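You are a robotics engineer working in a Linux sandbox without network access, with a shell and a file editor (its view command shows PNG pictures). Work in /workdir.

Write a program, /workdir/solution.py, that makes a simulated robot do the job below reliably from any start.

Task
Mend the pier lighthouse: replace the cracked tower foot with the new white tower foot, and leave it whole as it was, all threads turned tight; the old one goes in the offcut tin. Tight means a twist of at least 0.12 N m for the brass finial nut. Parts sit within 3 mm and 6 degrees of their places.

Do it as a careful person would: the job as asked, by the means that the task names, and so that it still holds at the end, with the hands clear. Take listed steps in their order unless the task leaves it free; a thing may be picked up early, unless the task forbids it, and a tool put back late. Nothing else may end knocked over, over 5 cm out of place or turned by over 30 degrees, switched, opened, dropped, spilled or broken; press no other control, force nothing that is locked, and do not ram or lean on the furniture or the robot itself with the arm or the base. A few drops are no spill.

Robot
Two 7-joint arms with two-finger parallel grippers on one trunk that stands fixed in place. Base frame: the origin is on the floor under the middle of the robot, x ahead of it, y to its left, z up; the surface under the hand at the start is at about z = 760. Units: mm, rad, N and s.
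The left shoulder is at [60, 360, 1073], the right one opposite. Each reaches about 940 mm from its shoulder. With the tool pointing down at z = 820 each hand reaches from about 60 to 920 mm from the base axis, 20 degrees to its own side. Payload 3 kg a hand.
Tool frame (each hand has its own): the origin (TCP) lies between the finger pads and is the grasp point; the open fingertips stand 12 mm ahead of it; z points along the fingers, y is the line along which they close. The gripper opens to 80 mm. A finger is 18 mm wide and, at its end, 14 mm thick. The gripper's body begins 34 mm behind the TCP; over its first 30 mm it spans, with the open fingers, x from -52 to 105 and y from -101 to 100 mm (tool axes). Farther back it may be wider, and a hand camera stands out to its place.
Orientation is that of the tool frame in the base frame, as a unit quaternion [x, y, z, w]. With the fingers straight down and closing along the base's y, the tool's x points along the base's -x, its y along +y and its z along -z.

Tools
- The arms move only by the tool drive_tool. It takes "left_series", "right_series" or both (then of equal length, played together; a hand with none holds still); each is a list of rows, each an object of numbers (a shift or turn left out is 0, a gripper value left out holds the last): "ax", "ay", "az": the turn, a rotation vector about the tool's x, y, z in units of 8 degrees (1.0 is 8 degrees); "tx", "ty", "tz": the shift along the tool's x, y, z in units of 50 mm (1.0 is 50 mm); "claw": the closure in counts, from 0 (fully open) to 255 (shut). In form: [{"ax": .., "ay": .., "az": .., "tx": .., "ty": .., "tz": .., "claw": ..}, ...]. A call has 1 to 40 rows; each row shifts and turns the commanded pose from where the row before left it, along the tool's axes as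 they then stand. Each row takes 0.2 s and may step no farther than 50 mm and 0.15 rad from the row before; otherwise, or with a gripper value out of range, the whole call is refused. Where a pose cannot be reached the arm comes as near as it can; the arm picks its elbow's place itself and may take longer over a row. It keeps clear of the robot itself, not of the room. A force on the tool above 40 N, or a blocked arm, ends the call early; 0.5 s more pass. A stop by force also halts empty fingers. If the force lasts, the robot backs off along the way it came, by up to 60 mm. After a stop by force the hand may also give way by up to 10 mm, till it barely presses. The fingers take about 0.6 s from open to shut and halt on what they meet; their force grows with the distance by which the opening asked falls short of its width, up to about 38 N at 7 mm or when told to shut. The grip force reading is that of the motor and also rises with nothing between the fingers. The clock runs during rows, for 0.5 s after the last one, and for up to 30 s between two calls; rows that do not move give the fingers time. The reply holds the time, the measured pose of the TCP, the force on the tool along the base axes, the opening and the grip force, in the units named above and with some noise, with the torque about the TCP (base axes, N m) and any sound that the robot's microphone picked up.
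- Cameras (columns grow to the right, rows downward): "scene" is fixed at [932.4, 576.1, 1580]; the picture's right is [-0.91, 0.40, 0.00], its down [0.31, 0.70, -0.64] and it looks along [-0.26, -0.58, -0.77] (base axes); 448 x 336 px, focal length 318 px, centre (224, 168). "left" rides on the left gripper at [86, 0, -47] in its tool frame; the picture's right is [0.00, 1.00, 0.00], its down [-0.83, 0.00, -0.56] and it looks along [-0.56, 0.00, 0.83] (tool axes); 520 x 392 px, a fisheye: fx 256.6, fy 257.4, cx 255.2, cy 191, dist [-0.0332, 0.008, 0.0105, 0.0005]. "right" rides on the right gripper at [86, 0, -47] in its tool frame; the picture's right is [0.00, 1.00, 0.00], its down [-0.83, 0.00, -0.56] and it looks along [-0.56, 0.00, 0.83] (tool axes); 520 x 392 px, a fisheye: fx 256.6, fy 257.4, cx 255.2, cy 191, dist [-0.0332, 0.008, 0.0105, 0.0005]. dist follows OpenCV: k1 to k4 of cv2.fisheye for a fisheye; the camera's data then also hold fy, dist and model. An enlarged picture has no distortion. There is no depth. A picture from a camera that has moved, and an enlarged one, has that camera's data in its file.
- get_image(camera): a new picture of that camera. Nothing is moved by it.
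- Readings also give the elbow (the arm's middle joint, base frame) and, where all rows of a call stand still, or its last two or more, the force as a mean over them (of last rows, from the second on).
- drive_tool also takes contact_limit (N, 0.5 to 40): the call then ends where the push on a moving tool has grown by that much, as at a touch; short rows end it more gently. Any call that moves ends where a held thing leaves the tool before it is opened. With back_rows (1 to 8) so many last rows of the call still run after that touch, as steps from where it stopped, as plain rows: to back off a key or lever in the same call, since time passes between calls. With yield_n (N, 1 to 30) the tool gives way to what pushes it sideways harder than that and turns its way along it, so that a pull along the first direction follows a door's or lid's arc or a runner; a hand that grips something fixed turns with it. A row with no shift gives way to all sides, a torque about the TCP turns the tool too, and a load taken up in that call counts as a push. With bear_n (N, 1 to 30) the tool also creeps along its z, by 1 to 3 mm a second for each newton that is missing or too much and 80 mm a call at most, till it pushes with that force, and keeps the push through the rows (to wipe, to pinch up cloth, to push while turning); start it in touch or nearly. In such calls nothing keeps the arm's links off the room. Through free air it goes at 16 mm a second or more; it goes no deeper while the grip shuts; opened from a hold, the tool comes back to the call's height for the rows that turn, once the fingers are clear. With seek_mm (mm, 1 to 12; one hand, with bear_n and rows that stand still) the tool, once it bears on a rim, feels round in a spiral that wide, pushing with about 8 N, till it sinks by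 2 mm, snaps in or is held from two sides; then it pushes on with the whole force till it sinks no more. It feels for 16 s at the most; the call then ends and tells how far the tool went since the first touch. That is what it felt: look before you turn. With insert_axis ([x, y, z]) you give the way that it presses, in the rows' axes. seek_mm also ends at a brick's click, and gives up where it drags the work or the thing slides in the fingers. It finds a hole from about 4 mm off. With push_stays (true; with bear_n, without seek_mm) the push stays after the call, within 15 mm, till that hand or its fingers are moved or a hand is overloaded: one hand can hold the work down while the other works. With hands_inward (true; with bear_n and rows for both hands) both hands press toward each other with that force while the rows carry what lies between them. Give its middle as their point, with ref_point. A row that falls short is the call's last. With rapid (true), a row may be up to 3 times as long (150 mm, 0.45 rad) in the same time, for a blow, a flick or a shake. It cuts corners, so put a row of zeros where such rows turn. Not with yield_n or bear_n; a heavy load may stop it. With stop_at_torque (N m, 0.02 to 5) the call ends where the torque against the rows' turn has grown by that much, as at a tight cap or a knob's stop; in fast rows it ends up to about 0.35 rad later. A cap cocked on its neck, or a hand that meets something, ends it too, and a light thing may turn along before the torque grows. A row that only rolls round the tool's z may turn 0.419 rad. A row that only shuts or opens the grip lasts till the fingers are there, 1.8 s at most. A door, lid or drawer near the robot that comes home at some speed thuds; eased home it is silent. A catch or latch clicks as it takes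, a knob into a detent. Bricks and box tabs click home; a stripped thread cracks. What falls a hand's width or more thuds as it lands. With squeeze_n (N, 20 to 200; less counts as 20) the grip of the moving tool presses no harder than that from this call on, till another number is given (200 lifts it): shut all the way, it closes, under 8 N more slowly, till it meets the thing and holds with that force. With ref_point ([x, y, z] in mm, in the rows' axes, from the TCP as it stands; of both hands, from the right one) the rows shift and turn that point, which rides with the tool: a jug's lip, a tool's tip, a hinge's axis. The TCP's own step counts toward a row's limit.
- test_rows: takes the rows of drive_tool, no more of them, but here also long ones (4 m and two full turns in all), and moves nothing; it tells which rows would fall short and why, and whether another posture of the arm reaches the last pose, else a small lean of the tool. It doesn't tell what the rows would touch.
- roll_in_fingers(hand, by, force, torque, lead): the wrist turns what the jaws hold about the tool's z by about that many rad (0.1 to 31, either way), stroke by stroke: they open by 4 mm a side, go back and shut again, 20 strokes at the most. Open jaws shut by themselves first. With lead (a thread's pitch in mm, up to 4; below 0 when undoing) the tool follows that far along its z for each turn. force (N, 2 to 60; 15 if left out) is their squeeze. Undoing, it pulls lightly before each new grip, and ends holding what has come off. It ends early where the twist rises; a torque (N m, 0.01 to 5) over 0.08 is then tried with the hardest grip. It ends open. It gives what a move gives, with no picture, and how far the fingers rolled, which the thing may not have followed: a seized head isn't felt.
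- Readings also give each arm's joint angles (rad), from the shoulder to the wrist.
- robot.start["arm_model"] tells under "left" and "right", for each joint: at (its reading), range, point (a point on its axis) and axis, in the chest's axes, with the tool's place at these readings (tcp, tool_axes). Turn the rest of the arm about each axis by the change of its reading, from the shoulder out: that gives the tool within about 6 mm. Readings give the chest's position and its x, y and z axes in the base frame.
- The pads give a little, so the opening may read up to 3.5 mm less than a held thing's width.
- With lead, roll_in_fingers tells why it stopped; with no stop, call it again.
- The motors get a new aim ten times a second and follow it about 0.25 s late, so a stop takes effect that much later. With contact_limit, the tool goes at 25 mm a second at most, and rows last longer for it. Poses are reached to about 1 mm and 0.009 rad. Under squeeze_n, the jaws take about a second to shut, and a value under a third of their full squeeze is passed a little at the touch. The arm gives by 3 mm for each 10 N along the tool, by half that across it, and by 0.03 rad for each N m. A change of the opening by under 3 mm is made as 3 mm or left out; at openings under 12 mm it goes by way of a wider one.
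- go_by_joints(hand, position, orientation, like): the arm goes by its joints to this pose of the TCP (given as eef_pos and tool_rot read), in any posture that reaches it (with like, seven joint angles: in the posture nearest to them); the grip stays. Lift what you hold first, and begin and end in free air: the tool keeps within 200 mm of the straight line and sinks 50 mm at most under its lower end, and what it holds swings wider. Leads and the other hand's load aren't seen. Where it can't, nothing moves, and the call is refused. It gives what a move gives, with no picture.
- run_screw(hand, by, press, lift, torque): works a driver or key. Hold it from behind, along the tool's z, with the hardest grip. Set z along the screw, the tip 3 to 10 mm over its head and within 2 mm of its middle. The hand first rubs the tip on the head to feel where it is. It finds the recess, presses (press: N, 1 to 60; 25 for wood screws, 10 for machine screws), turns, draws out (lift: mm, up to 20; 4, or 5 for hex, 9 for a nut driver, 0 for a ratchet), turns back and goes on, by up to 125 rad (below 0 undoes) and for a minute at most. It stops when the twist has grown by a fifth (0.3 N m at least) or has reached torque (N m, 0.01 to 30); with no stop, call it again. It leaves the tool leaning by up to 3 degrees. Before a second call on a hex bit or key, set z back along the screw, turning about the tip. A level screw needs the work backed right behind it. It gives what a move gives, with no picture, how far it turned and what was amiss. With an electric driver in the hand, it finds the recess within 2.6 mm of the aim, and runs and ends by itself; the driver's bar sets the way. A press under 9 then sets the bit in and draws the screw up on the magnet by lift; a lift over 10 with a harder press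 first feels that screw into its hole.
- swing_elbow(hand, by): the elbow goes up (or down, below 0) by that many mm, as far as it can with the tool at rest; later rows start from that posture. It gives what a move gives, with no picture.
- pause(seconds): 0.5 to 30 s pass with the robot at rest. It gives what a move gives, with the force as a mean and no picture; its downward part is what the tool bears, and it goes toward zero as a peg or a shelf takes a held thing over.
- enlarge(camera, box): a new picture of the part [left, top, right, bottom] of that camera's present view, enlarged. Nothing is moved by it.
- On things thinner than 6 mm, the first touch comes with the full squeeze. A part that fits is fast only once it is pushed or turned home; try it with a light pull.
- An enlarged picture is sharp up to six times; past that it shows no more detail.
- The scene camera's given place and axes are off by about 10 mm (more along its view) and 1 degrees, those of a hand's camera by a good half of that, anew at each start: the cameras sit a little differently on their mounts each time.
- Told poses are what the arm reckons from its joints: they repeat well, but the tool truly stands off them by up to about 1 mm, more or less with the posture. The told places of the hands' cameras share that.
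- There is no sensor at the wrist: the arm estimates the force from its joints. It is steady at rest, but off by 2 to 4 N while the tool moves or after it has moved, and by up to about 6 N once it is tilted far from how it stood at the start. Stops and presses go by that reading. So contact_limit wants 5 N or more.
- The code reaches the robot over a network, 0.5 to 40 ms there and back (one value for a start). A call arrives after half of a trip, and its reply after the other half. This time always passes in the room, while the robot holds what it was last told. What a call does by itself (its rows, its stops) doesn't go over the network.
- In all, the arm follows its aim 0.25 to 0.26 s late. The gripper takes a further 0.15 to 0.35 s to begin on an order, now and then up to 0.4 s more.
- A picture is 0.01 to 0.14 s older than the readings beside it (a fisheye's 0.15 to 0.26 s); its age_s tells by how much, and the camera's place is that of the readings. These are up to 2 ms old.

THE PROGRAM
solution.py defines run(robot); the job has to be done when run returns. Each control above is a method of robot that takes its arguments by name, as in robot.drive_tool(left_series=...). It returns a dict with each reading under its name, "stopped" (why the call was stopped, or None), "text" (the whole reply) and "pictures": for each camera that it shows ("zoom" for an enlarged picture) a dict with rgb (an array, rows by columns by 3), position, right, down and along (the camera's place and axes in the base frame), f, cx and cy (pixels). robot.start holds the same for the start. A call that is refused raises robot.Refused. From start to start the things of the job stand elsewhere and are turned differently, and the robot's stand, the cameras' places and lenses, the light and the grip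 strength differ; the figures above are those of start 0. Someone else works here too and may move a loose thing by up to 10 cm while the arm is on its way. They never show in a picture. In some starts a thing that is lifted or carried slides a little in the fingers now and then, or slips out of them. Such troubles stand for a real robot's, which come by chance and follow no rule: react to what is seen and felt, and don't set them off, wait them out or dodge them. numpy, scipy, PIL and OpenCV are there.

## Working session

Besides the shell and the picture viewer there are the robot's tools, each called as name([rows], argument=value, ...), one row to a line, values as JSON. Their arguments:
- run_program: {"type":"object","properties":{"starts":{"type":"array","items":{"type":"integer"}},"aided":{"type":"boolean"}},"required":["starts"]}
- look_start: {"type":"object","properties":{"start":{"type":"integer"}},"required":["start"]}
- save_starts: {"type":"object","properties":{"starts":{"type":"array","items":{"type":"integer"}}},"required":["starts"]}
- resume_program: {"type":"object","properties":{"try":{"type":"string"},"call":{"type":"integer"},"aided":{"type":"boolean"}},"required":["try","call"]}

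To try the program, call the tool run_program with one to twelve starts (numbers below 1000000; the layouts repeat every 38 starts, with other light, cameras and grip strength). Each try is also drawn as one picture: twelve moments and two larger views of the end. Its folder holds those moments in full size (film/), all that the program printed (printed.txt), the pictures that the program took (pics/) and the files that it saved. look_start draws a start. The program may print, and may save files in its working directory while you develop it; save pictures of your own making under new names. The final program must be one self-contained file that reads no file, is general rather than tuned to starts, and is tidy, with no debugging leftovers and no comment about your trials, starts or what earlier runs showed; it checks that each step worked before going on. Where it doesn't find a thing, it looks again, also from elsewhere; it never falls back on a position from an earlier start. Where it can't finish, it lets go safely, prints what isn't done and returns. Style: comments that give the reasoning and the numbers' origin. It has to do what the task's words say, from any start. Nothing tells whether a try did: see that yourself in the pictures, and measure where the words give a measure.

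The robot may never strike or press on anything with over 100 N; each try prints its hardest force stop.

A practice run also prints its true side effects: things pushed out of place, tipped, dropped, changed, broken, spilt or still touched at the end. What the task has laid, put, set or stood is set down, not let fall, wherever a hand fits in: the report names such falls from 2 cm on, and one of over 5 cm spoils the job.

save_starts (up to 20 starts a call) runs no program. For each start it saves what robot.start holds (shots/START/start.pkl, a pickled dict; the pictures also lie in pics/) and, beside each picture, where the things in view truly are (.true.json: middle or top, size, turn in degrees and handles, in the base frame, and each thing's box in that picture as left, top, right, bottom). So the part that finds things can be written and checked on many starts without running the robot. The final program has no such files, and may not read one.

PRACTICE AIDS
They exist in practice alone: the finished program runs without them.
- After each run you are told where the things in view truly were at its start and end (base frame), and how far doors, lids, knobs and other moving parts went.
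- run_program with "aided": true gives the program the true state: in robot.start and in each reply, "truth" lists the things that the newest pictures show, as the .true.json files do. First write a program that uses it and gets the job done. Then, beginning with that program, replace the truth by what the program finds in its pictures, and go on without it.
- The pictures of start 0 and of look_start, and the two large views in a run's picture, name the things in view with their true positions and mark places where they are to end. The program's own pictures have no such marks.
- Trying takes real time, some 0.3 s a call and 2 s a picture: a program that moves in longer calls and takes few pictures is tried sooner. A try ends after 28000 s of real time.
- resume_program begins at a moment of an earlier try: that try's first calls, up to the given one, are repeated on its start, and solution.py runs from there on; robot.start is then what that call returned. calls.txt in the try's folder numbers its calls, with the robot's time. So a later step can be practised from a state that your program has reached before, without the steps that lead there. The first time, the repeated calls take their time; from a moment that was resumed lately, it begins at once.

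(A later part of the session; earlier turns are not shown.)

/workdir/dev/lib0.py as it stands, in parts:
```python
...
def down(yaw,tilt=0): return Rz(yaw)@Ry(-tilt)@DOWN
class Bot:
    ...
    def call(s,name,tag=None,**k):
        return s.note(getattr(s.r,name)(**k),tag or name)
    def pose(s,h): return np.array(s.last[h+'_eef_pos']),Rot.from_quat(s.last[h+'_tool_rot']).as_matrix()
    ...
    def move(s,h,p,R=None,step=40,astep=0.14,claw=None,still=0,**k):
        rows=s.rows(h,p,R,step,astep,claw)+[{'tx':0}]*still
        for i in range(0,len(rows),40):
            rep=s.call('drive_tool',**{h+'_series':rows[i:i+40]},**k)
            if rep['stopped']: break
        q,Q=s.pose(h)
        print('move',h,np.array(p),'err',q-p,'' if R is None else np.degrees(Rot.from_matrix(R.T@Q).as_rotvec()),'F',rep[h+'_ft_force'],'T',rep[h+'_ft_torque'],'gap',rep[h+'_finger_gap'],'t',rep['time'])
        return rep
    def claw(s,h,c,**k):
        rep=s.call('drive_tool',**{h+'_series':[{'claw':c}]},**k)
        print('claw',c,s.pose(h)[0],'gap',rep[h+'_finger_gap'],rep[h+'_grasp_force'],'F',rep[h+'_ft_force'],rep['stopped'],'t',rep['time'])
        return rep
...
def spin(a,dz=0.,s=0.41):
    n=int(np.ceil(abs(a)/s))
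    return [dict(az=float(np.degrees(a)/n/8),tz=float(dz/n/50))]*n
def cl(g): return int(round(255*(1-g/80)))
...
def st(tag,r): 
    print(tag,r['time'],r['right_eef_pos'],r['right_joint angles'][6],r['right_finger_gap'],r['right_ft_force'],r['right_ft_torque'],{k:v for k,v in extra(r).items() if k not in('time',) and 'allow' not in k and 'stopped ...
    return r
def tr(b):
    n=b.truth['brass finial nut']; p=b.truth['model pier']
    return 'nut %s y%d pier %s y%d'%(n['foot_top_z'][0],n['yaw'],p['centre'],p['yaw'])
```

View /workdir/v/b.png

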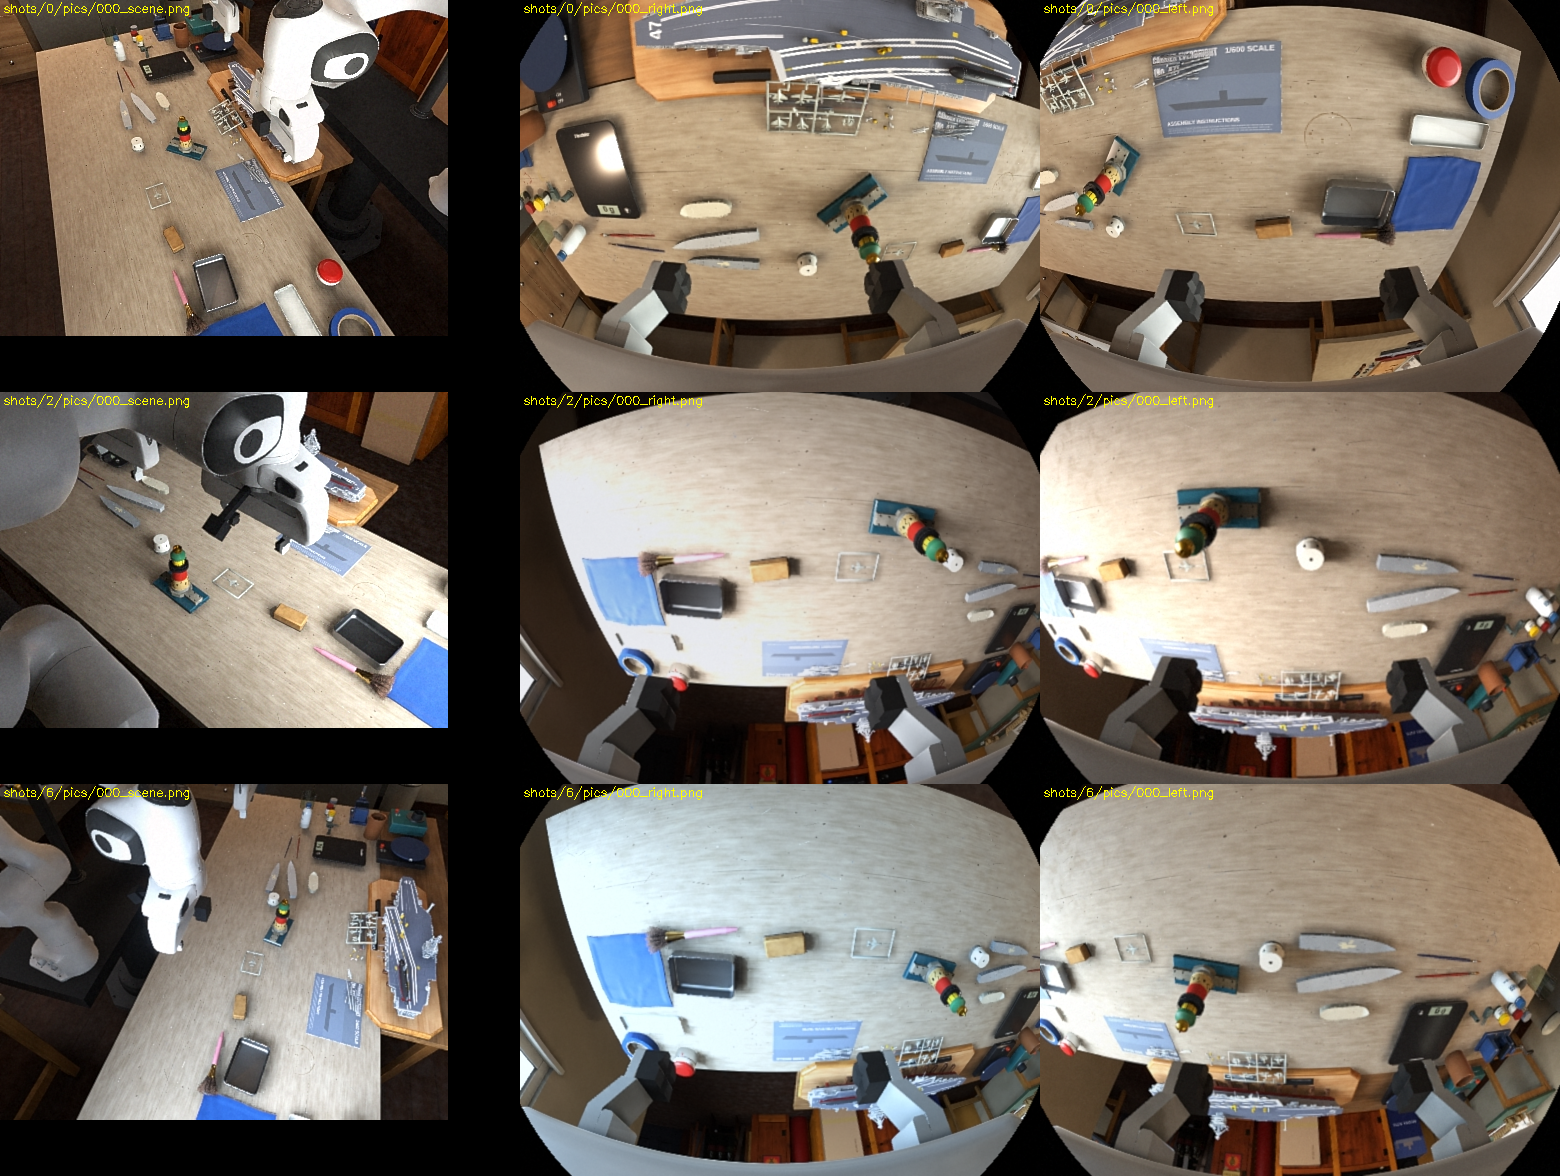

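View /workdir/v/a.png

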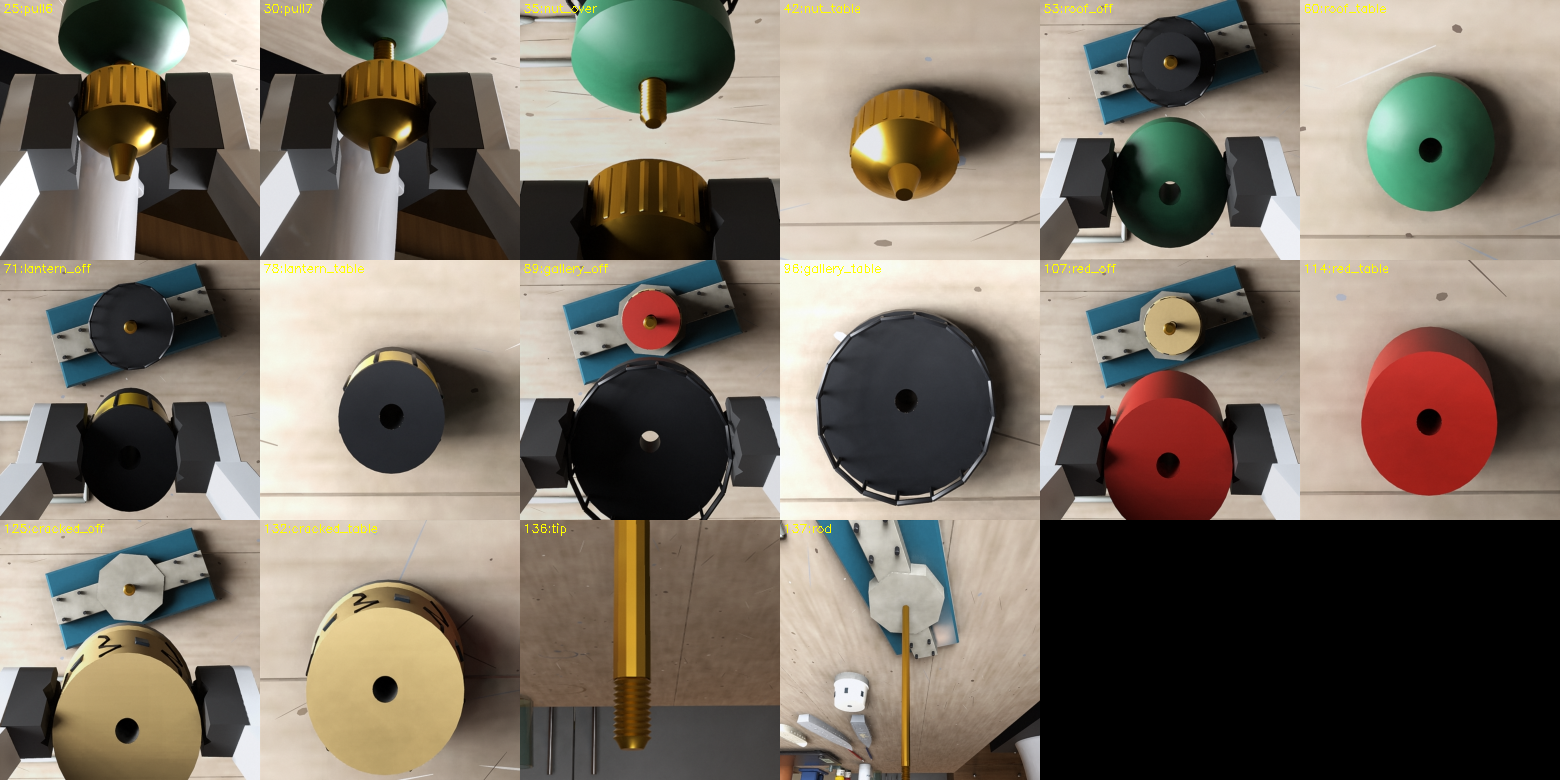

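```bash
cd /workdir && ls runs/011_start2 && grep -v '^$' runs/011_start2/printed.txt | cut -c1-230 | head -30; echo; grep -v '^$' runs/010_start2/printed.txt | cut -c1-230 | tail -45; grep -v '^$' runs/008_start2/printed.txt | cut -c1-230 | head -24
```

```text
calls.txt
film
film.png
log.pkl
printed.txt
solution.py
turn nut 900.0 y-109 pier [437.0, -152.0, 832.0] y-72 327.8 [437.1, -151.5, 913.4] 1.834 18.9 [-2.5, -2.5, 6.6] [0.1, -0.21, -0.1] {'stopped': None}
move right [ 436.3   -152.     913.651] err [0.1   0.3   0.449]  F [-1.0, -0.2, 0.5] T [0.13, -0.33, -0.02] gap 29.9 t 332.6
turn nut 899.0 y-41 pier [437.0, -152.0, 832.0] y-72 337.9 [436.8, -152.3, 913.0] 1.843 19.1 [1.9, -2.9, 5.8] [0.21, -0.16, 0.04] {'stopped': None}
move right [ 436.3   -152.     913.001] err [ 0.     0.    -0.301]  F [-2.1, 0.5, -1.1] T [0.15, -0.34, -0.07] gap 30.1 t 342.7
turn nut 899.0 y26 pier [437.0, -152.0, 832.0] y-72 348.3 [437.2, -152.2, 911.9] 1.841 18.9 [-0.8, -4.7, 8.1] [0.34, -0.04, -0.15] {'stopped': None}
move right [ 436.3   -152.     912.352] err [ 0.5    0.    -0.352]  F [-1.6, -0.6, -0.4] T [0.2, -0.2, -0.03] gap 29.9 t 353.2
turn nut 898.0 y94 pier [437.0, -152.0, 832.0] y-72 358.6 [436.9, -152.2, 911.2] 1.848 19.1 [0.8, -4.9, 4.7] [0.3, -0.09, -0.14] {'stopped': None}
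move right [ 436.3   -152.     911.703] err [-0.4   -1.3    0.397]  F [-0.7, -0.7, -1.1] T [0.35, -0.05, -0.04] gap 30.1 t 363.4
turn nut 897.0 y162 pier [438.0, -152.0, 833.0] y-74 369.0 [437.5, -153.6, 911.2] 1.845 18.9 [0.9, -3.4, 7.3] [0.05, -0.34, -0.13] {'stopped': None}
move right [ 436.3   -152.     911.053] err [-0.3   -0.4   -0.253]  F [-1.9, -0.3, 0.7] T [0.18, -0.31, -0.09] gap 29.9 t 374.0
turn nut 897.0 y-131 pier [438.0, -151.0, 833.0] y-73 379.4 [437.9, -153.2, 909.9] 1.843 19.1 [2.6, -4.5, 5.4] [0.01, -0.34, -0.02] {'stopped': None}
move right [ 436.3   -152.     910.404] err [-0.2   -0.1   -0.104]  F [-1.1, 0.0, 0.0] T [0.08, -0.33, -0.11] gap 30.1 t 384.2
turn nut 896.0 y-63 pier [438.0, -151.0, 833.0] y-72 389.6 [438.3, -153.1, 909.4] 1.843 18.9 [2.7, -6.2, 7.1] [0.13, -0.1, 0.02] {'stopped': None}
move right [ 436.3   -152.     909.755] err [ 0.1   -0.3    0.145]  F [-0.8, -0.6, 0.7] T [0.01, -0.09, -0.12] gap 29.9 t 394.5
turn nut 896.0 y94 pier [436.0, -147.0, 832.0] y-108 399.9 [436.7, -152.2, 906.9] 1.859 19.1 [-2.4, -2.7, 5.5] [0.27, -0.07, 0.27] {'stopped': None}
move right [ 436.3   -152.     909.105] err [1.7   1.9   6.295]  F [-0.3, 12.0, 30.2] T [-0.02, -0.51, 0.4] gap 28.3 t 404.9
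claw 255 [ 435.6 -150.7  910.2] gap 0.0 22.9 F [-2.6, 13.4, 23.9] None t 406.1
press 407.6 [434.7, -153.2, 911.6] -3.246 0.0 [-2.9, 6.1, 13.3] [0.45, -0.25, 0.44] {'stopped': None}
t nut 890.0 y132 pier [427.0, -156.0, 839.0] y-69 408.7 [434.4, -154.4, 910.4] -3.142 0.0 [-1.7, 3.5, 11.1] [0.21, -0.27, -0.02] {'stopped': None}
t nut 890.0 y132 pier [428.0, -156.0, 839.0] y-69 409.8 [434.8, -154.1, 910.2] -3.053 0.0 [-1.6, 5.1, 12.6] [0.22, -0.06, -0.03] {'stopped': None}
t nut 890.0 y132 pier [428.0, -156.0, 839.0] y-69 410.9 [434.3, -154.1, 910.1] -2.948 0.0 [-3.0, 6.1, 10.8] [0.21, -0.39, 0.09] {'stopped': None}
t nut 890.0 y131 pier [429.0, -156.0, 839.0] y-70 412.0 [434.4, -154.2, 910.1] -2.847 0.0 [-1.8, 5.8, 11.1] [0.29, -0.09, 0.11] {'stopped': None}
t nut 891.0 y130 pier [429.0, -156.0, 839.0] y-71 413.1 [434.4, -154.3, 910.4] -2.751 0.0 [-0.7, 4.7, 11.2] [0.16, -0.17, 0.01] {'stopped': None}
t nut 891.0 y128 pier [430.0, -156.0, 839.0] y-73 414.2 [434.4, -154.1, 910.5] -2.649 0.0 [-0.7, 4.8, 10.5] [0.26, -0.25, -0.2] {'stopped': None}
t nut 892.0 y126 pier [431.0, -156.0, 839.0] y-75 415.3 [434.5, -154.3, 910.7] -2.55 0.0 [-0.9, 4.1, 13.3] [0.36, -0.13, 0.02] {'stopped': None}
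t nut 893.0 y124 pier [433.0, -157.0, 839.0] y-77 416.4 [434.7, -154.0, 911.1] -2.456 0.0 [-1.8, 5.5, 12.3] [0.39, -0.32, -0.07] {'stopped': None}
t nut 893.0 y122 pier [433.0, -157.0, 839.0] y-79 417.5 [434.7, -153.8, 911.2] -2.351 0.0 [-1.8, 6.1, 11.8] [0.18, -0.3, -0.1] {'stopped': None}
t nut 893.0 y121 pier [434.0, -157.0, 839.0] y-80 418.6 [434.7, -153.6, 911.3] -2.255 0.0 [-0.6, 5.3, 12.5] [0.25, -0.01, 0.11] {'stopped': None}
t nut 894.0 y118 pier [436.0, -157.0, 839.0] y-83 419.8 [435.1, -153.7, 911.2] -2.162 0.0 [-1.9, 4.9, 13.3] [0.34, -0.32, 0.02] {'stopped': None}
t nut 895.0 y114 pier [438.0, -157.0, 839.0] y-88 420.9 [435.5, -153.5, 911.4] -2.056 0.0 [-2.3, 7.3, 13.0] [0.22, -0.47, 0.07] {'stopped': None}

move right [ 436.3   -152.     912.052] err [-0.1    0.    -0.352]  F [-1.1, -1.5, 0.4] T [0.1, -0.24, -0.03] gap 29.9 t 350.6
turn nut 898.0 y94 pier [437.0, -152.0, 833.0] y-147 354.4 [436.9, -152.3, 911.6] 1.841 19.1 [-0.3, -0.5, 1.2] [0.03, -0.13, 0.05] {'stopped': None}
move right [ 436.3   -152.     911.403] err [-0.1   -0.2    0.297]  F [0.5, -2.1, 0.0] T [0.27, -0.03, -0.17] gap 30.1 t 358.9
turn nut 898.0 y161 pier [435.0, -152.0, 833.0] y-146 362.6 [435.5, -152.1, 911.0] 1.857 18.9 [-1.6, -1.4, 0.7] [0.02, -0.34, 0.01] {'stopped': None}
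move right [ 436.3   -152.     910.753] err [ 0.    -0.5    0.647]  F [-0.7, 0.5, -0.4] T [0.16, -0.13, 0.11] gap 29.9 t 367.0
turn nut 897.0 y-131 pier [436.0, -153.0, 833.0] y-161 370.7 [435.8, -152.4, 910.6] 1.857 19.1 [-0.9, -0.2, 0.1] [0.12, -0.14, -0.05] {'stopped': None}
move right [ 436.3   -152.     910.104] err [-0.5    0.4   -0.104]  F [-0.1, -0.9, 0.7] T [0.19, -0.21, -0.03] gap 30.1 t 375.1
turn nut 897.0 y-64 pier [436.0, -151.0, 833.0] y-177 379.6 [436.1, -152.0, 910.0] 1.845 18.9 [-1.6, -2.0, -1.4] [0.38, -0.21, 0.03] {'stopped': None}
move right [ 436.3   -152.     909.455] err [ 0.    -0.8    0.645]  F [-1.1, -0.6, 0.1] T [0.17, -0.38, 0.01] gap 29.9 t 384.7
claw 255 [ 436.3 -152.6  910.1] gap 19.1 32.8 F [-2.1, 0.3, -0.3] None t 385.8
press 387.4 [436.0, -151.0, 909.5] -3.232 19.1 [-7.1, 0.2, 13.1] [0.23, -0.45, 0.0] {'stopped': None}
t nut 896.0 y-91 pier [436.0, -151.0, 832.0] y-177 389.1 [436.2, -151.2, 909.4] -2.831 19.1 [-5.2, 3.0, 10.9] [0.2, -0.31, 0.03] {'stopped': None}
t nut 896.0 y-114 pier [436.0, -151.0, 832.0] y-177 390.8 [436.3, -151.4, 909.2] -2.442 19.1 [-4.6, -1.3, 12.1] [0.39, -0.05, 0.0] {'stopped': None}
t nut 896.0 y-137 pier [436.0, -151.0, 832.0] y-177 392.5 [436.4, -151.7, 909.1] -2.035 19.1 [-5.8, 0.7, 10.7] [0.19, -0.19, 0.05] {'stopped': None}
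t nut 896.0 y-160 pier [436.0, -151.0, 832.0] y-177 394.2 [436.4, -151.8, 908.9] -1.635 19.1 [-2.4, -1.8, 10.8] [0.17, -0.14, -0.09] {'stopped': None}
t nut 896.0 y177 pier [436.0, -151.0, 832.0] y-177 395.9 [436.2, -151.8, 908.8] -1.23 19.1 [-1.9, -1.6, 12.9] [0.1, 0.07, 0.0] {'stopped': None}
t nut 896.0 y154 pier [436.0, -151.0, 832.0] y-177 397.6 [436.2, -151.9, 908.7] -0.836 19.1 [-7.2, 1.3, 13.6] [-0.07, -0.16, 0.07] {'stopped': None}
t nut 896.0 y131 pier [436.0, -151.0, 832.0] y-177 399.3 [436.2, -151.9, 908.6] -0.436 19.1 [-3.9, 0.4, 10.6] [0.39, -0.14, -0.03] {'stopped': None}
t nut 896.0 y126 pier [437.0, -151.0, 832.0] y-177 400.4 [436.3, -151.8, 908.6] -0.358 19.1 [-7.2, -0.3, 12.1] [0.25, -0.07, 0.04] {'stopped': None}
t nut 896.0 y122 pier [437.0, -151.0, 832.0] y-177 401.5 [436.3, -151.5, 908.4] -0.281 19.1 [-4.7, 0.0, 13.1] [0.01, -0.15, 0.02] {'stopped': None}
t nut 896.0 y117 pier [437.0, -151.0, 832.0] y-177 402.6 [436.3, -151.5, 908.4] -0.201 19.1 [-3.1, 0.0, 10.4] [0.04, -0.11, -0.02] {'stopped': None}
t nut 896.0 y113 pier [437.0, -151.0, 832.0] y-177 403.7 [436.4, -151.5, 908.4] -0.122 19.1 [-4.7, 2.1, 11.9] [0.02, 0.02, 0.15] {'stopped': None}
t nut 896.0 y108 pier [437.0, -151.0, 832.0] y-177 404.9 [436.4, -151.4, 908.3] -0.037 19.1 [-2.8, 1.0, 10.6] [0.14, -0.08, -0.01] {'stopped': None}
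t nut 896.0 y103 pier [437.0, -151.0, 832.0] y-177 405.9 [436.4, -151.4, 908.3] 0.044 19.1 [-3.3, -0.1, 11.0] [0.24, -0.18, 0.05] {'stopped': None}
t nut 896.0 y99 pier [437.0, -151.0, 832.0] y-177 407.1 [436.4, -151.4, 908.2] 0.124 19.1 [-3.7, -1.4, 12.9] [0.15, -0.31, 0.11] {'stopped': None}
t nut 896.0 y95 pier [437.0, -151.0, 832.0] y-177 408.2 [436.5, -151.4, 908.1] 0.197 19.1 [-5.9, 0.9, 11.2] [0.13, -0.5, -0.02] {'stopped': None}
t nut 896.0 y90 pier [437.0, -151.0, 832.0] y-177 409.3 [436.5, -151.3, 908.1] 0.278 19.1 [-6.8, -1.0, 13.0] [0.19, -0.71, 0.02] {'stopped': None}
t nut 896.0 y85 pier [437.0, -151.0, 832.0] y-177 410.4 [436.6, -151.3, 908.0] 0.361 19.1 [-3.6, -0.6, 12.2] [0.14, -0.21, 0.03] {'stopped': None}
t nut 896.0 y81 pier [437.0, -151.0, 832.0] y-177 411.5 [436.6, -151.3, 908.0] 0.44 19.1 [-3.7, -0.1, 10.8] [0.06, -0.15, -0.06] {'stopped': None}
t nut 896.0 y76 pier [437.0, -151.0, 832.0] y-177 412.6 [436.6, -151.2, 907.9] 0.522 19.1 [-4.6, -1.2, 14.5] [0.13, -0.18, -0.07] {'stopped': None}
t nut 896.0 y72 pier [437.0, -151.0, 832.0] y-177 413.7 [436.8, -151.4, 908.0] 0.606 19.1 [-4.5, 0.9, 13.7] [-0.01, -0.26, 0.07] {'stopped': None}
t nut 896.0 y68 pier [437.0, -151.0, 832.0] y-177 414.8 [436.8, -151.4, 908.0] 0.682 19.1 [-3.9, -1.9, 11.0] [0.23, -0.35, 0.07] {'stopped': None}
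t nut 896.0 y64 pier [437.0, -151.0, 832.0] y-177 415.9 [436.9, -151.4, 907.9] 0.757 19.1 [-4.8, 0.5, 12.6] [-0.12, -0.18, 0.09] {'stopped': None}
t nut 896.0 y60 pier [437.0, -151.0, 832.0] y-177 417.0 [436.9, -151.4, 907.8] 0.833 19.1 [-4.1, -0.2, 11.4] [0.11, -0.3, 0.04] {'stopped': None}
t nut 896.0 y55 pier [437.0, -151.0, 832.0] y-177 418.2 [437.0, -151.4, 907.6] 0.918 19.1 [-5.7, -0.1, 15.4] [0.03, -0.08, 0.06] {'stopped': None}
t nut 896.0 y52 pier [437.0, -151.0, 832.0] y-177 419.4 [437.1, -151.5, 907.5] 0.993 19.1 [-1.3, -0.2, 10.9] [0.15, -0.01, 0.07] {'stopped': None}
t nut 896.0 y48 pier [437.0, -151.0, 832.0] y-177 420.5 [437.3, -151.5, 907.2] 1.072 19.1 [-3.4, -0.1, 11.1] [0.16, -0.22, 0.23] {'stopped': None}
t nut 896.0 y45 pier [437.0, -151.0, 832.0] y-177 421.6 [437.4, -151.5, 907.0] 1.164 19.1 [-3.0, -1.1, 14.2] [0.14, -0.16, 0.17] {'stopped': None}
t nut 896.0 y40 pier [437.0, -151.0, 832.0] y-177 422.7 [437.5, -151.5, 906.8] 1.241 19.1 [-6.2, -1.5, 24.9] [-0.05, -0.09, 0.18] {'stopped': None}
t nut 896.0 y36 pier [437.0, -151.0, 832.0] y-177 423.8 [437.6, -151.5, 906.8] 1.319 19.1 [-5.3, -1.5, 26.0] [0.14, -0.15, 0.03] {'stopped': None}
t nut 896.0 y31 pier [437.0, -151.0, 832.0] y-177 424.9 [437.6, -151.5, 906.7] 1.4 19.1 [-4.8, -2.1, 26.2] [0.21, -0.16, 0.05] {'stopped': None}
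t nut 896.0 y27 pier [437.0, -151.0, 832.0] y-177 426.0 [437.6, -151.5, 906.7] 1.475 19.1 [-7.5, -2.5, 31.5] [0.37, -0.2, 0.12] {'stopped': None}
t nut 896.0 y22 pier [437.0, -151.0, 832.0] y-177 427.1 [437.7, -151.4, 906.7] 1.557 19.1 [-5.1, -2.2, 22.8] [0.25, -0.2, -0.07] {'stopped': None}
t nut 896.0 y18 pier [438.0, -151.0, 832.0] y-177 428.2 [437.7, -151.4, 906.7] 1.639 19.1 [-5.5, 0.1, 23.6] [-0.02, -0.18, -0.04] {'stopped': None}
t nut 896.0 y13 pier [438.0, -151.0, 832.0] y-177 429.3 [437.8, -151.5, 906.8] 1.717 19.1 [-6.7, -0.8, 25.9] [0.04, -0.03, -0.04] {'stopped': None}
move left [ 420  400 1100] err [ 0.6 -0.1  0.2] [0. 0. 0.] F [-1.2, -0.3, 0.5] T [0.01, -0.33, 0.19] gap 80.0 t 3.5
move right [ 436. -154.  960.] err [-0.8  0.5  0.3] [0.344 0.229 0.229] F [-1.3, -1.0, 1.5] T [0.0, -0.12, -0.01] gap 29.9 t 5.6
move right [ 436. -154.  915.] err [-0.9  0.2  0.1] [ 0.224  0.261 -0.271] F [-1.7, -1.8, -0.5] T [0.16, -0.28, -0.08] gap 29.9 t 8.3
move right [ 436. -154.  909.] err [ 0.   0.1 -0.1] [-0.062 -0.249 -0.271] F [0.6, -1.7, -0.1] T [0.22, 0.06, 0.0] gap 29.9 t 9.2
grip 10.3 [ 436.1 -153.9  908.9] 1.869 19.1 33.0 [0.8, -1.6, 0.0] [0.23, 0.08, 0.02] {'stopped': None}
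press 12.3 [ 436.7 -154.2  909.2] 0.869 19.1 32.7 [-5.0, -4.3, 9.6] [0.07, -0.1, 0.14] {'stopped': None}
   T model pier [436.0, -154.0, 833.0] yaw -92.0 tilt 0 [760.0, 905.0]
   T brass finial nut [437.0, -154.0, 906.0] yaw -35.0 tilt 0 [896.0, 916.0]
claw 159 [ 436.4 -154.2  909.2] gap 29.9 0.2 F [-1.2, -1.4, 0.6] None t 13.8
move right [ 436. -154.  909.] err [-0.3  0.6 -2.9]  F [-2.1, -1.4, 1.0] T [0.34, -0.16, -0.12] gap 29.9 t 14.6
turn 0 19.2 [ 435.9 -153.5  907.2] -3.302 19.1 33.1 [0.1, -0.2, 0.3] [0.4, -0.18, 0.06] {'stopped': None}
   T model pier [436.0, -153.0, 833.0] yaw -91.0 tilt 0 [760.0, 905.0]
   T brass finial nut [436.0, -153.0, 907.0] yaw -98.0 tilt 0 [897.0, 917.0]
turn 1 26.4 [ 436.2 -153.7  908.2] -3.302 18.6 32.9 [-1.0, -1.9, -2.0] [0.26, -0.3, -0.03] {'stopped': None}
   T model pier [436.0, -153.0, 832.0] yaw -91.0 tilt 0 [760.0, 905.0]
   T brass finial nut [436.0, -153.0, 907.0] yaw -160.0 tilt 0 [897.0, 917.0]
turn 2 33.7 [ 436.2 -153.6  909. ] -3.297 19.1 33.2 [-2.2, -0.9, -0.6] [0.31, -0.43, 0.17] {'stopped': None}
   T model pier [436.0, -153.0, 832.0] yaw -91.0 tilt 0 [760.0, 905.0]
   T brass finial nut [436.0, -153.0, 908.0] yaw 138.0 tilt 0 [898.0, 918.0]
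turn 3 41.1 [ 435.8 -153.2  910.5] -3.297 19.1 32.7 [-0.6, -0.5, 0.4] [0.27, -0.02, 0.0] {'stopped': None}
   T model pier [436.0, -153.0, 832.0] yaw -90.0 tilt 0 [760.0, 905.0]
   T brass finial nut [436.0, -153.0, 909.0] yaw 75.0 tilt 0 [899.0, 919.0]
turn 4 49.3 [ 436.1 -153.2  912. ] -3.293 18.9 33.5 [-1.6, -1.7, -3.6] [0.27, -0.24, -0.06] {'stopped': None}
   T model pier [435.0, -153.0, 833.0] yaw -88.0 tilt 0 [761.0, 906.0]
```

```bash
cd /workdir && python3 - <<'E'
import pickle,re,glob,collections
for f in sorted(glob.glob('runs/0*/log.pkl')):
    L=pickle.load(open(f,'rb'))
    keys=collections.Counter()
    for i,e in enumerate(L):
        t=e[1].get('text','')
        for line in t.split('\n'):
            k=re.sub(r'[-\d.]+','#',line)[:110]
            if not re.match(r'(left_|right_|time|chest|truth)',k): keys[k]+=1
    print(f)
    for k,c in keys.most_common(12): print('   ',c,k)
L=pickle.load(open('runs/010_start2/log.pkl','rb'))
print(L[-5][1]['text'][:1500])
print([t for t in L[-5][1]['truth'] if 'nut' in t['name'] or 'pier' in t['name']])
E
cat runs/010_start2/calls.txt | tail -5 | cut -c1-300
```

```text
runs/004_start2/log.pkl
    10 right joints allow a turn about the tool's z of: [#, #]
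    10 # times; it has an f, cx and cy of its own
    8 taken
    5 right hand out of reach, approached as far as the arm can: row # (row #: joint #, # at its end (# is at the sh
    1 left joints allow a turn about the tool's z of: [#, #]
    1 right hand out of reach, approached as far as the arm can: row # (row #: joint # at its end (# is at the shoul
runs/005_start2/log.pkl
    7 # times; it has an f, cx and cy of its own
    5 fingers rolled: #
    5 strokes: #
    3 right joints allow a turn about the tool's z of: [#, #]
    2 left joints allow a turn about the tool's z of: [#, #]
    2 taken
runs/006_start2/log.pkl
    33 right joints allow a turn about the tool's z of: [#, #]
    33 # times; it has an f, cx and cy of its own
    1 left joints allow a turn about the tool's z of: [#, #]
runs/006_start6/log.pkl
    33 right joints allow a turn about the tool's z of: [#, #]
    33 # times; it has an f, cx and cy of its own
    1 left joints allow a turn about the tool's z of: [#, #]
runs/007_start6/log.pkl
    5 taken
    5 # times; it has an f, cx and cy of its own
    4 left joints allow a turn about the tool's z of: [#, #]
    3 right joints allow a turn about the tool's z of: [#, #]
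runs/008_start2/log.pkl
    97 right joints allow a turn about the tool's z of: [#, #]
    21 # times; it has an f, cx and cy of its own
    18 taken
    6 stopped in row # (right hand): the force on the tool changed by as much as was asked; the commanded pose now l
    1 left joints allow a turn about the tool's z of: [#, #]
runs/009_start2/log.pkl
    79 right joints allow a turn about the tool's z of: [#, #]
    8 stopped in row # (right hand): the force on the tool changed by as much as was asked; the commanded pose now l
    7 # times; it has an f, cx and cy of its own
    5 taken
runs/010_start2/log.pkl
    58 right joints allow a turn about the tool's z of: [#, #]
    1 stopped in row # (right hand): the force on the tool changed by as much as was asked; the commanded pose now l
runs/011_start2/log.pkl
    57 right joints allow a turn about the tool's z of: [#, #]
    1 stopped in row # (right hand): the force on the tool changed by as much as was asked; the commanded pose now l
time: 424.9
left_eef_pos: [420.2, 399.4, 1099.5]
left_tool_rot: [0.0, 1.0, 0.0, 0.0]
left_ft_force: [-1.4, 0.9, -1.3]
left_mean force: [-1.28, 0.85, -1.27]
left_ft_torque: [0.07, -0.28, 0.15]
left_finger_gap: 80.0
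left_grasp_force: 0.0
left_joint angles: [0.347, -0.654, -0.398, 2.566, -0.257, 1.203, 0.119]
left_elbow: [-53.1, 434.9, 1370.0]
right_eef_pos: [437.6, -151.5, 906.7]
right_tool_rot: [0.441, 0.898, 0.003, 0.004]
right_ft_force: [-4.8, -2.1, 26.2]
right_mean force: [-4.99, -1.93, 25.51]
right_still pressing with: 25
right_ft_torque: [0.21, -0.16, 0.05]
right_finger_gap: 19.1
right_grasp_force: 33.2
right_joint angles: [0.227, -0.052, 0.281, 2.627, 0.024, 0.557, 1.4]
right_elbow: [116.0, -324.0, 1393.0]
right joints allow a turn about the tool's z of: [0.524, -5.061]
chest position: [-0.5, 0.2, 1072.9]
chest axes: [[1.0, 0.0, 0.0005], [0.0, 1.0, -0.0001], [-0.0005, 0.0001, 1.0]]
[{'name': 'model pier', 'centre': [437.0, -151.0, 832.0], 'size': [130.0, 64.0, 145.0], 'yaw': -177.0, 'tilt': 0, 'foot_top_z': [760.0, 905.0]}, {'name': 'brass finial nut', 'centre': [437.0, -151.0, 906.0], 'size': [20.0, 20.0, 20.0], 'yaw': 31.0, 'tilt': 0, 'foot_top_z': [896.0, 916.0]}]
276 424.9 s drive_tool
277 426.0 s drive_tool
278 427.1 s drive_tool
279 428.2 s drive_tool
280 429.3 s drive_tool
```

```bash
cd /workdir && python3 - <<'E'
import pickle,numpy as np
L=pickle.load(open('runs/010_start2/log.pkl','rb'))
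T=np.array([e[1]['left_ft_torque'] for e in L if 'left_ft_torque' in e[1]]); F=np.array([e[1]['left_ft_force'] for e in L if 'left_ft_torque' in e[1]])
print(T.mean(0),T.std(0),np.diff(T,axis=0).std(0)/1.414,F.mean(0),F.std(0))
E
cat > dev/e9.py <<'E'
def tq(b,n=6):
    T=[b.call('pause',seconds=0.5)['right_ft_torque'][2] for _ in range(n)]
    return 'Tz %.3f+-%.3f'%(np.mean(T),np.std(T)/np.sqrt(n))+str(T)
def main(b):
    h='right'
    P=np.array(b.truth['model pier']['centre'])
    v={436:'A',473:'B',410:'C',440:'D',479:'E',457:'F'}[int(P[0])]
    print(v)
    b.move('left',[420,400,1100],down(0))
    b.move(h,[P[0],P[1],960],down(0),claw=cl(30))
    a=(0.5 if v in 'CF' else -1.0)-b.last['right_joint angles'][6]
    b.call('drive_tool',right_series=spin(a))
    y=-np.degrees(a)
    b.move(h,[P[0],P[1],915],down(y),step=15)
    b.move(h,[P[0],P[1],911],down(y),step=15,still=1)
    print(b.call('test_rows',right_series=[Z]))
    D=lambda rows,**k: b.call('drive_tool',right_series=rows,**k)
    def S(tag,r): st(tag+' '+tr(b),r); return r
    print('free',tq(b))
    S('grip',D([{'claw':255}]))
    if v=='A':
        S('loosen',D([Z]*3+spin(-0.5,s=0.1),bear_n=10,push_stays=True)); print(tq(b))
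        S('back',D(spin(0.35,s=0.1),bear_n=10,push_stays=True)); print(tq(b))
        for i in range(12):
            S('t',D(spin(0.08,s=0.04),bear_n=10,push_stays=True)); print(tq(b,4))
    if v=='B':
        for T in (0.1,0.15,0.2,0.25,0.3,0.4):
            S('loosen',D([Z]*3+spin(-0.8,s=0.1),bear_n=10,push_stays=True))
            S('tight %s'%T,D(spin(1.6,s=0.05),bear_n=10,push_stays=True,stop_at_torque=T)); print(tq(b,4))
    if v=='C':
        for T in (0.05,0.08,0.12,0.16,0.2):
            S('loosen',D([Z]*3+spin(-3),bear_n=8,push_stays=True))
            S('tight %s'%T,D(spin(3.8),bear_n=8,push_stays=True,stop_at_torque=T)); print(tq(b,4))
    if v=='F':
        for T in (0.05,0.08,0.12,0.16,0.2):
            S('loosen',D([Z]*3+spin(-3),bear_n=8,push_stays=True))
            S('tight %s'%T,D(spin(3.8,s=0.2),bear_n=8,push_stays=True,stop_at_torque=T)); print(tq(b,4))
    if v=='D':
        for T in (0.15,0.25):
            S('loosen',D([{'claw':255}]+[Z]*3+spin(-1,s=0.1),bear_n=8))
            S('roll %s'%T,b.call('roll_in_fingers',hand=h,by=2.0,force=15,torque=T,lead=0.8))
    if v=='E':
        for N in (1,5,10,15,20):
            S('turn %s'%N,D([Z]*3+spin(0.4,s=0.05),bear_n=N,push_stays=True)); print(tq(b,6))
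    b.claw(h,cl(40)); b.move(h,b.pose(h)[0]+[0,0,50]); print(tr(b))
    print('\n'*2000)
E
cat dev/lib0.py dev/e9.py > solution.py
```

```text
[ 0.0887931  -0.25775862  0.13034483] [0.02498811 0.03327229 0.02779019] [0.01263471 0.01608451 0.00891425] [-1.2         0.6        -1.15517241] [0.16815428 0.26909811 0.20858506]
```

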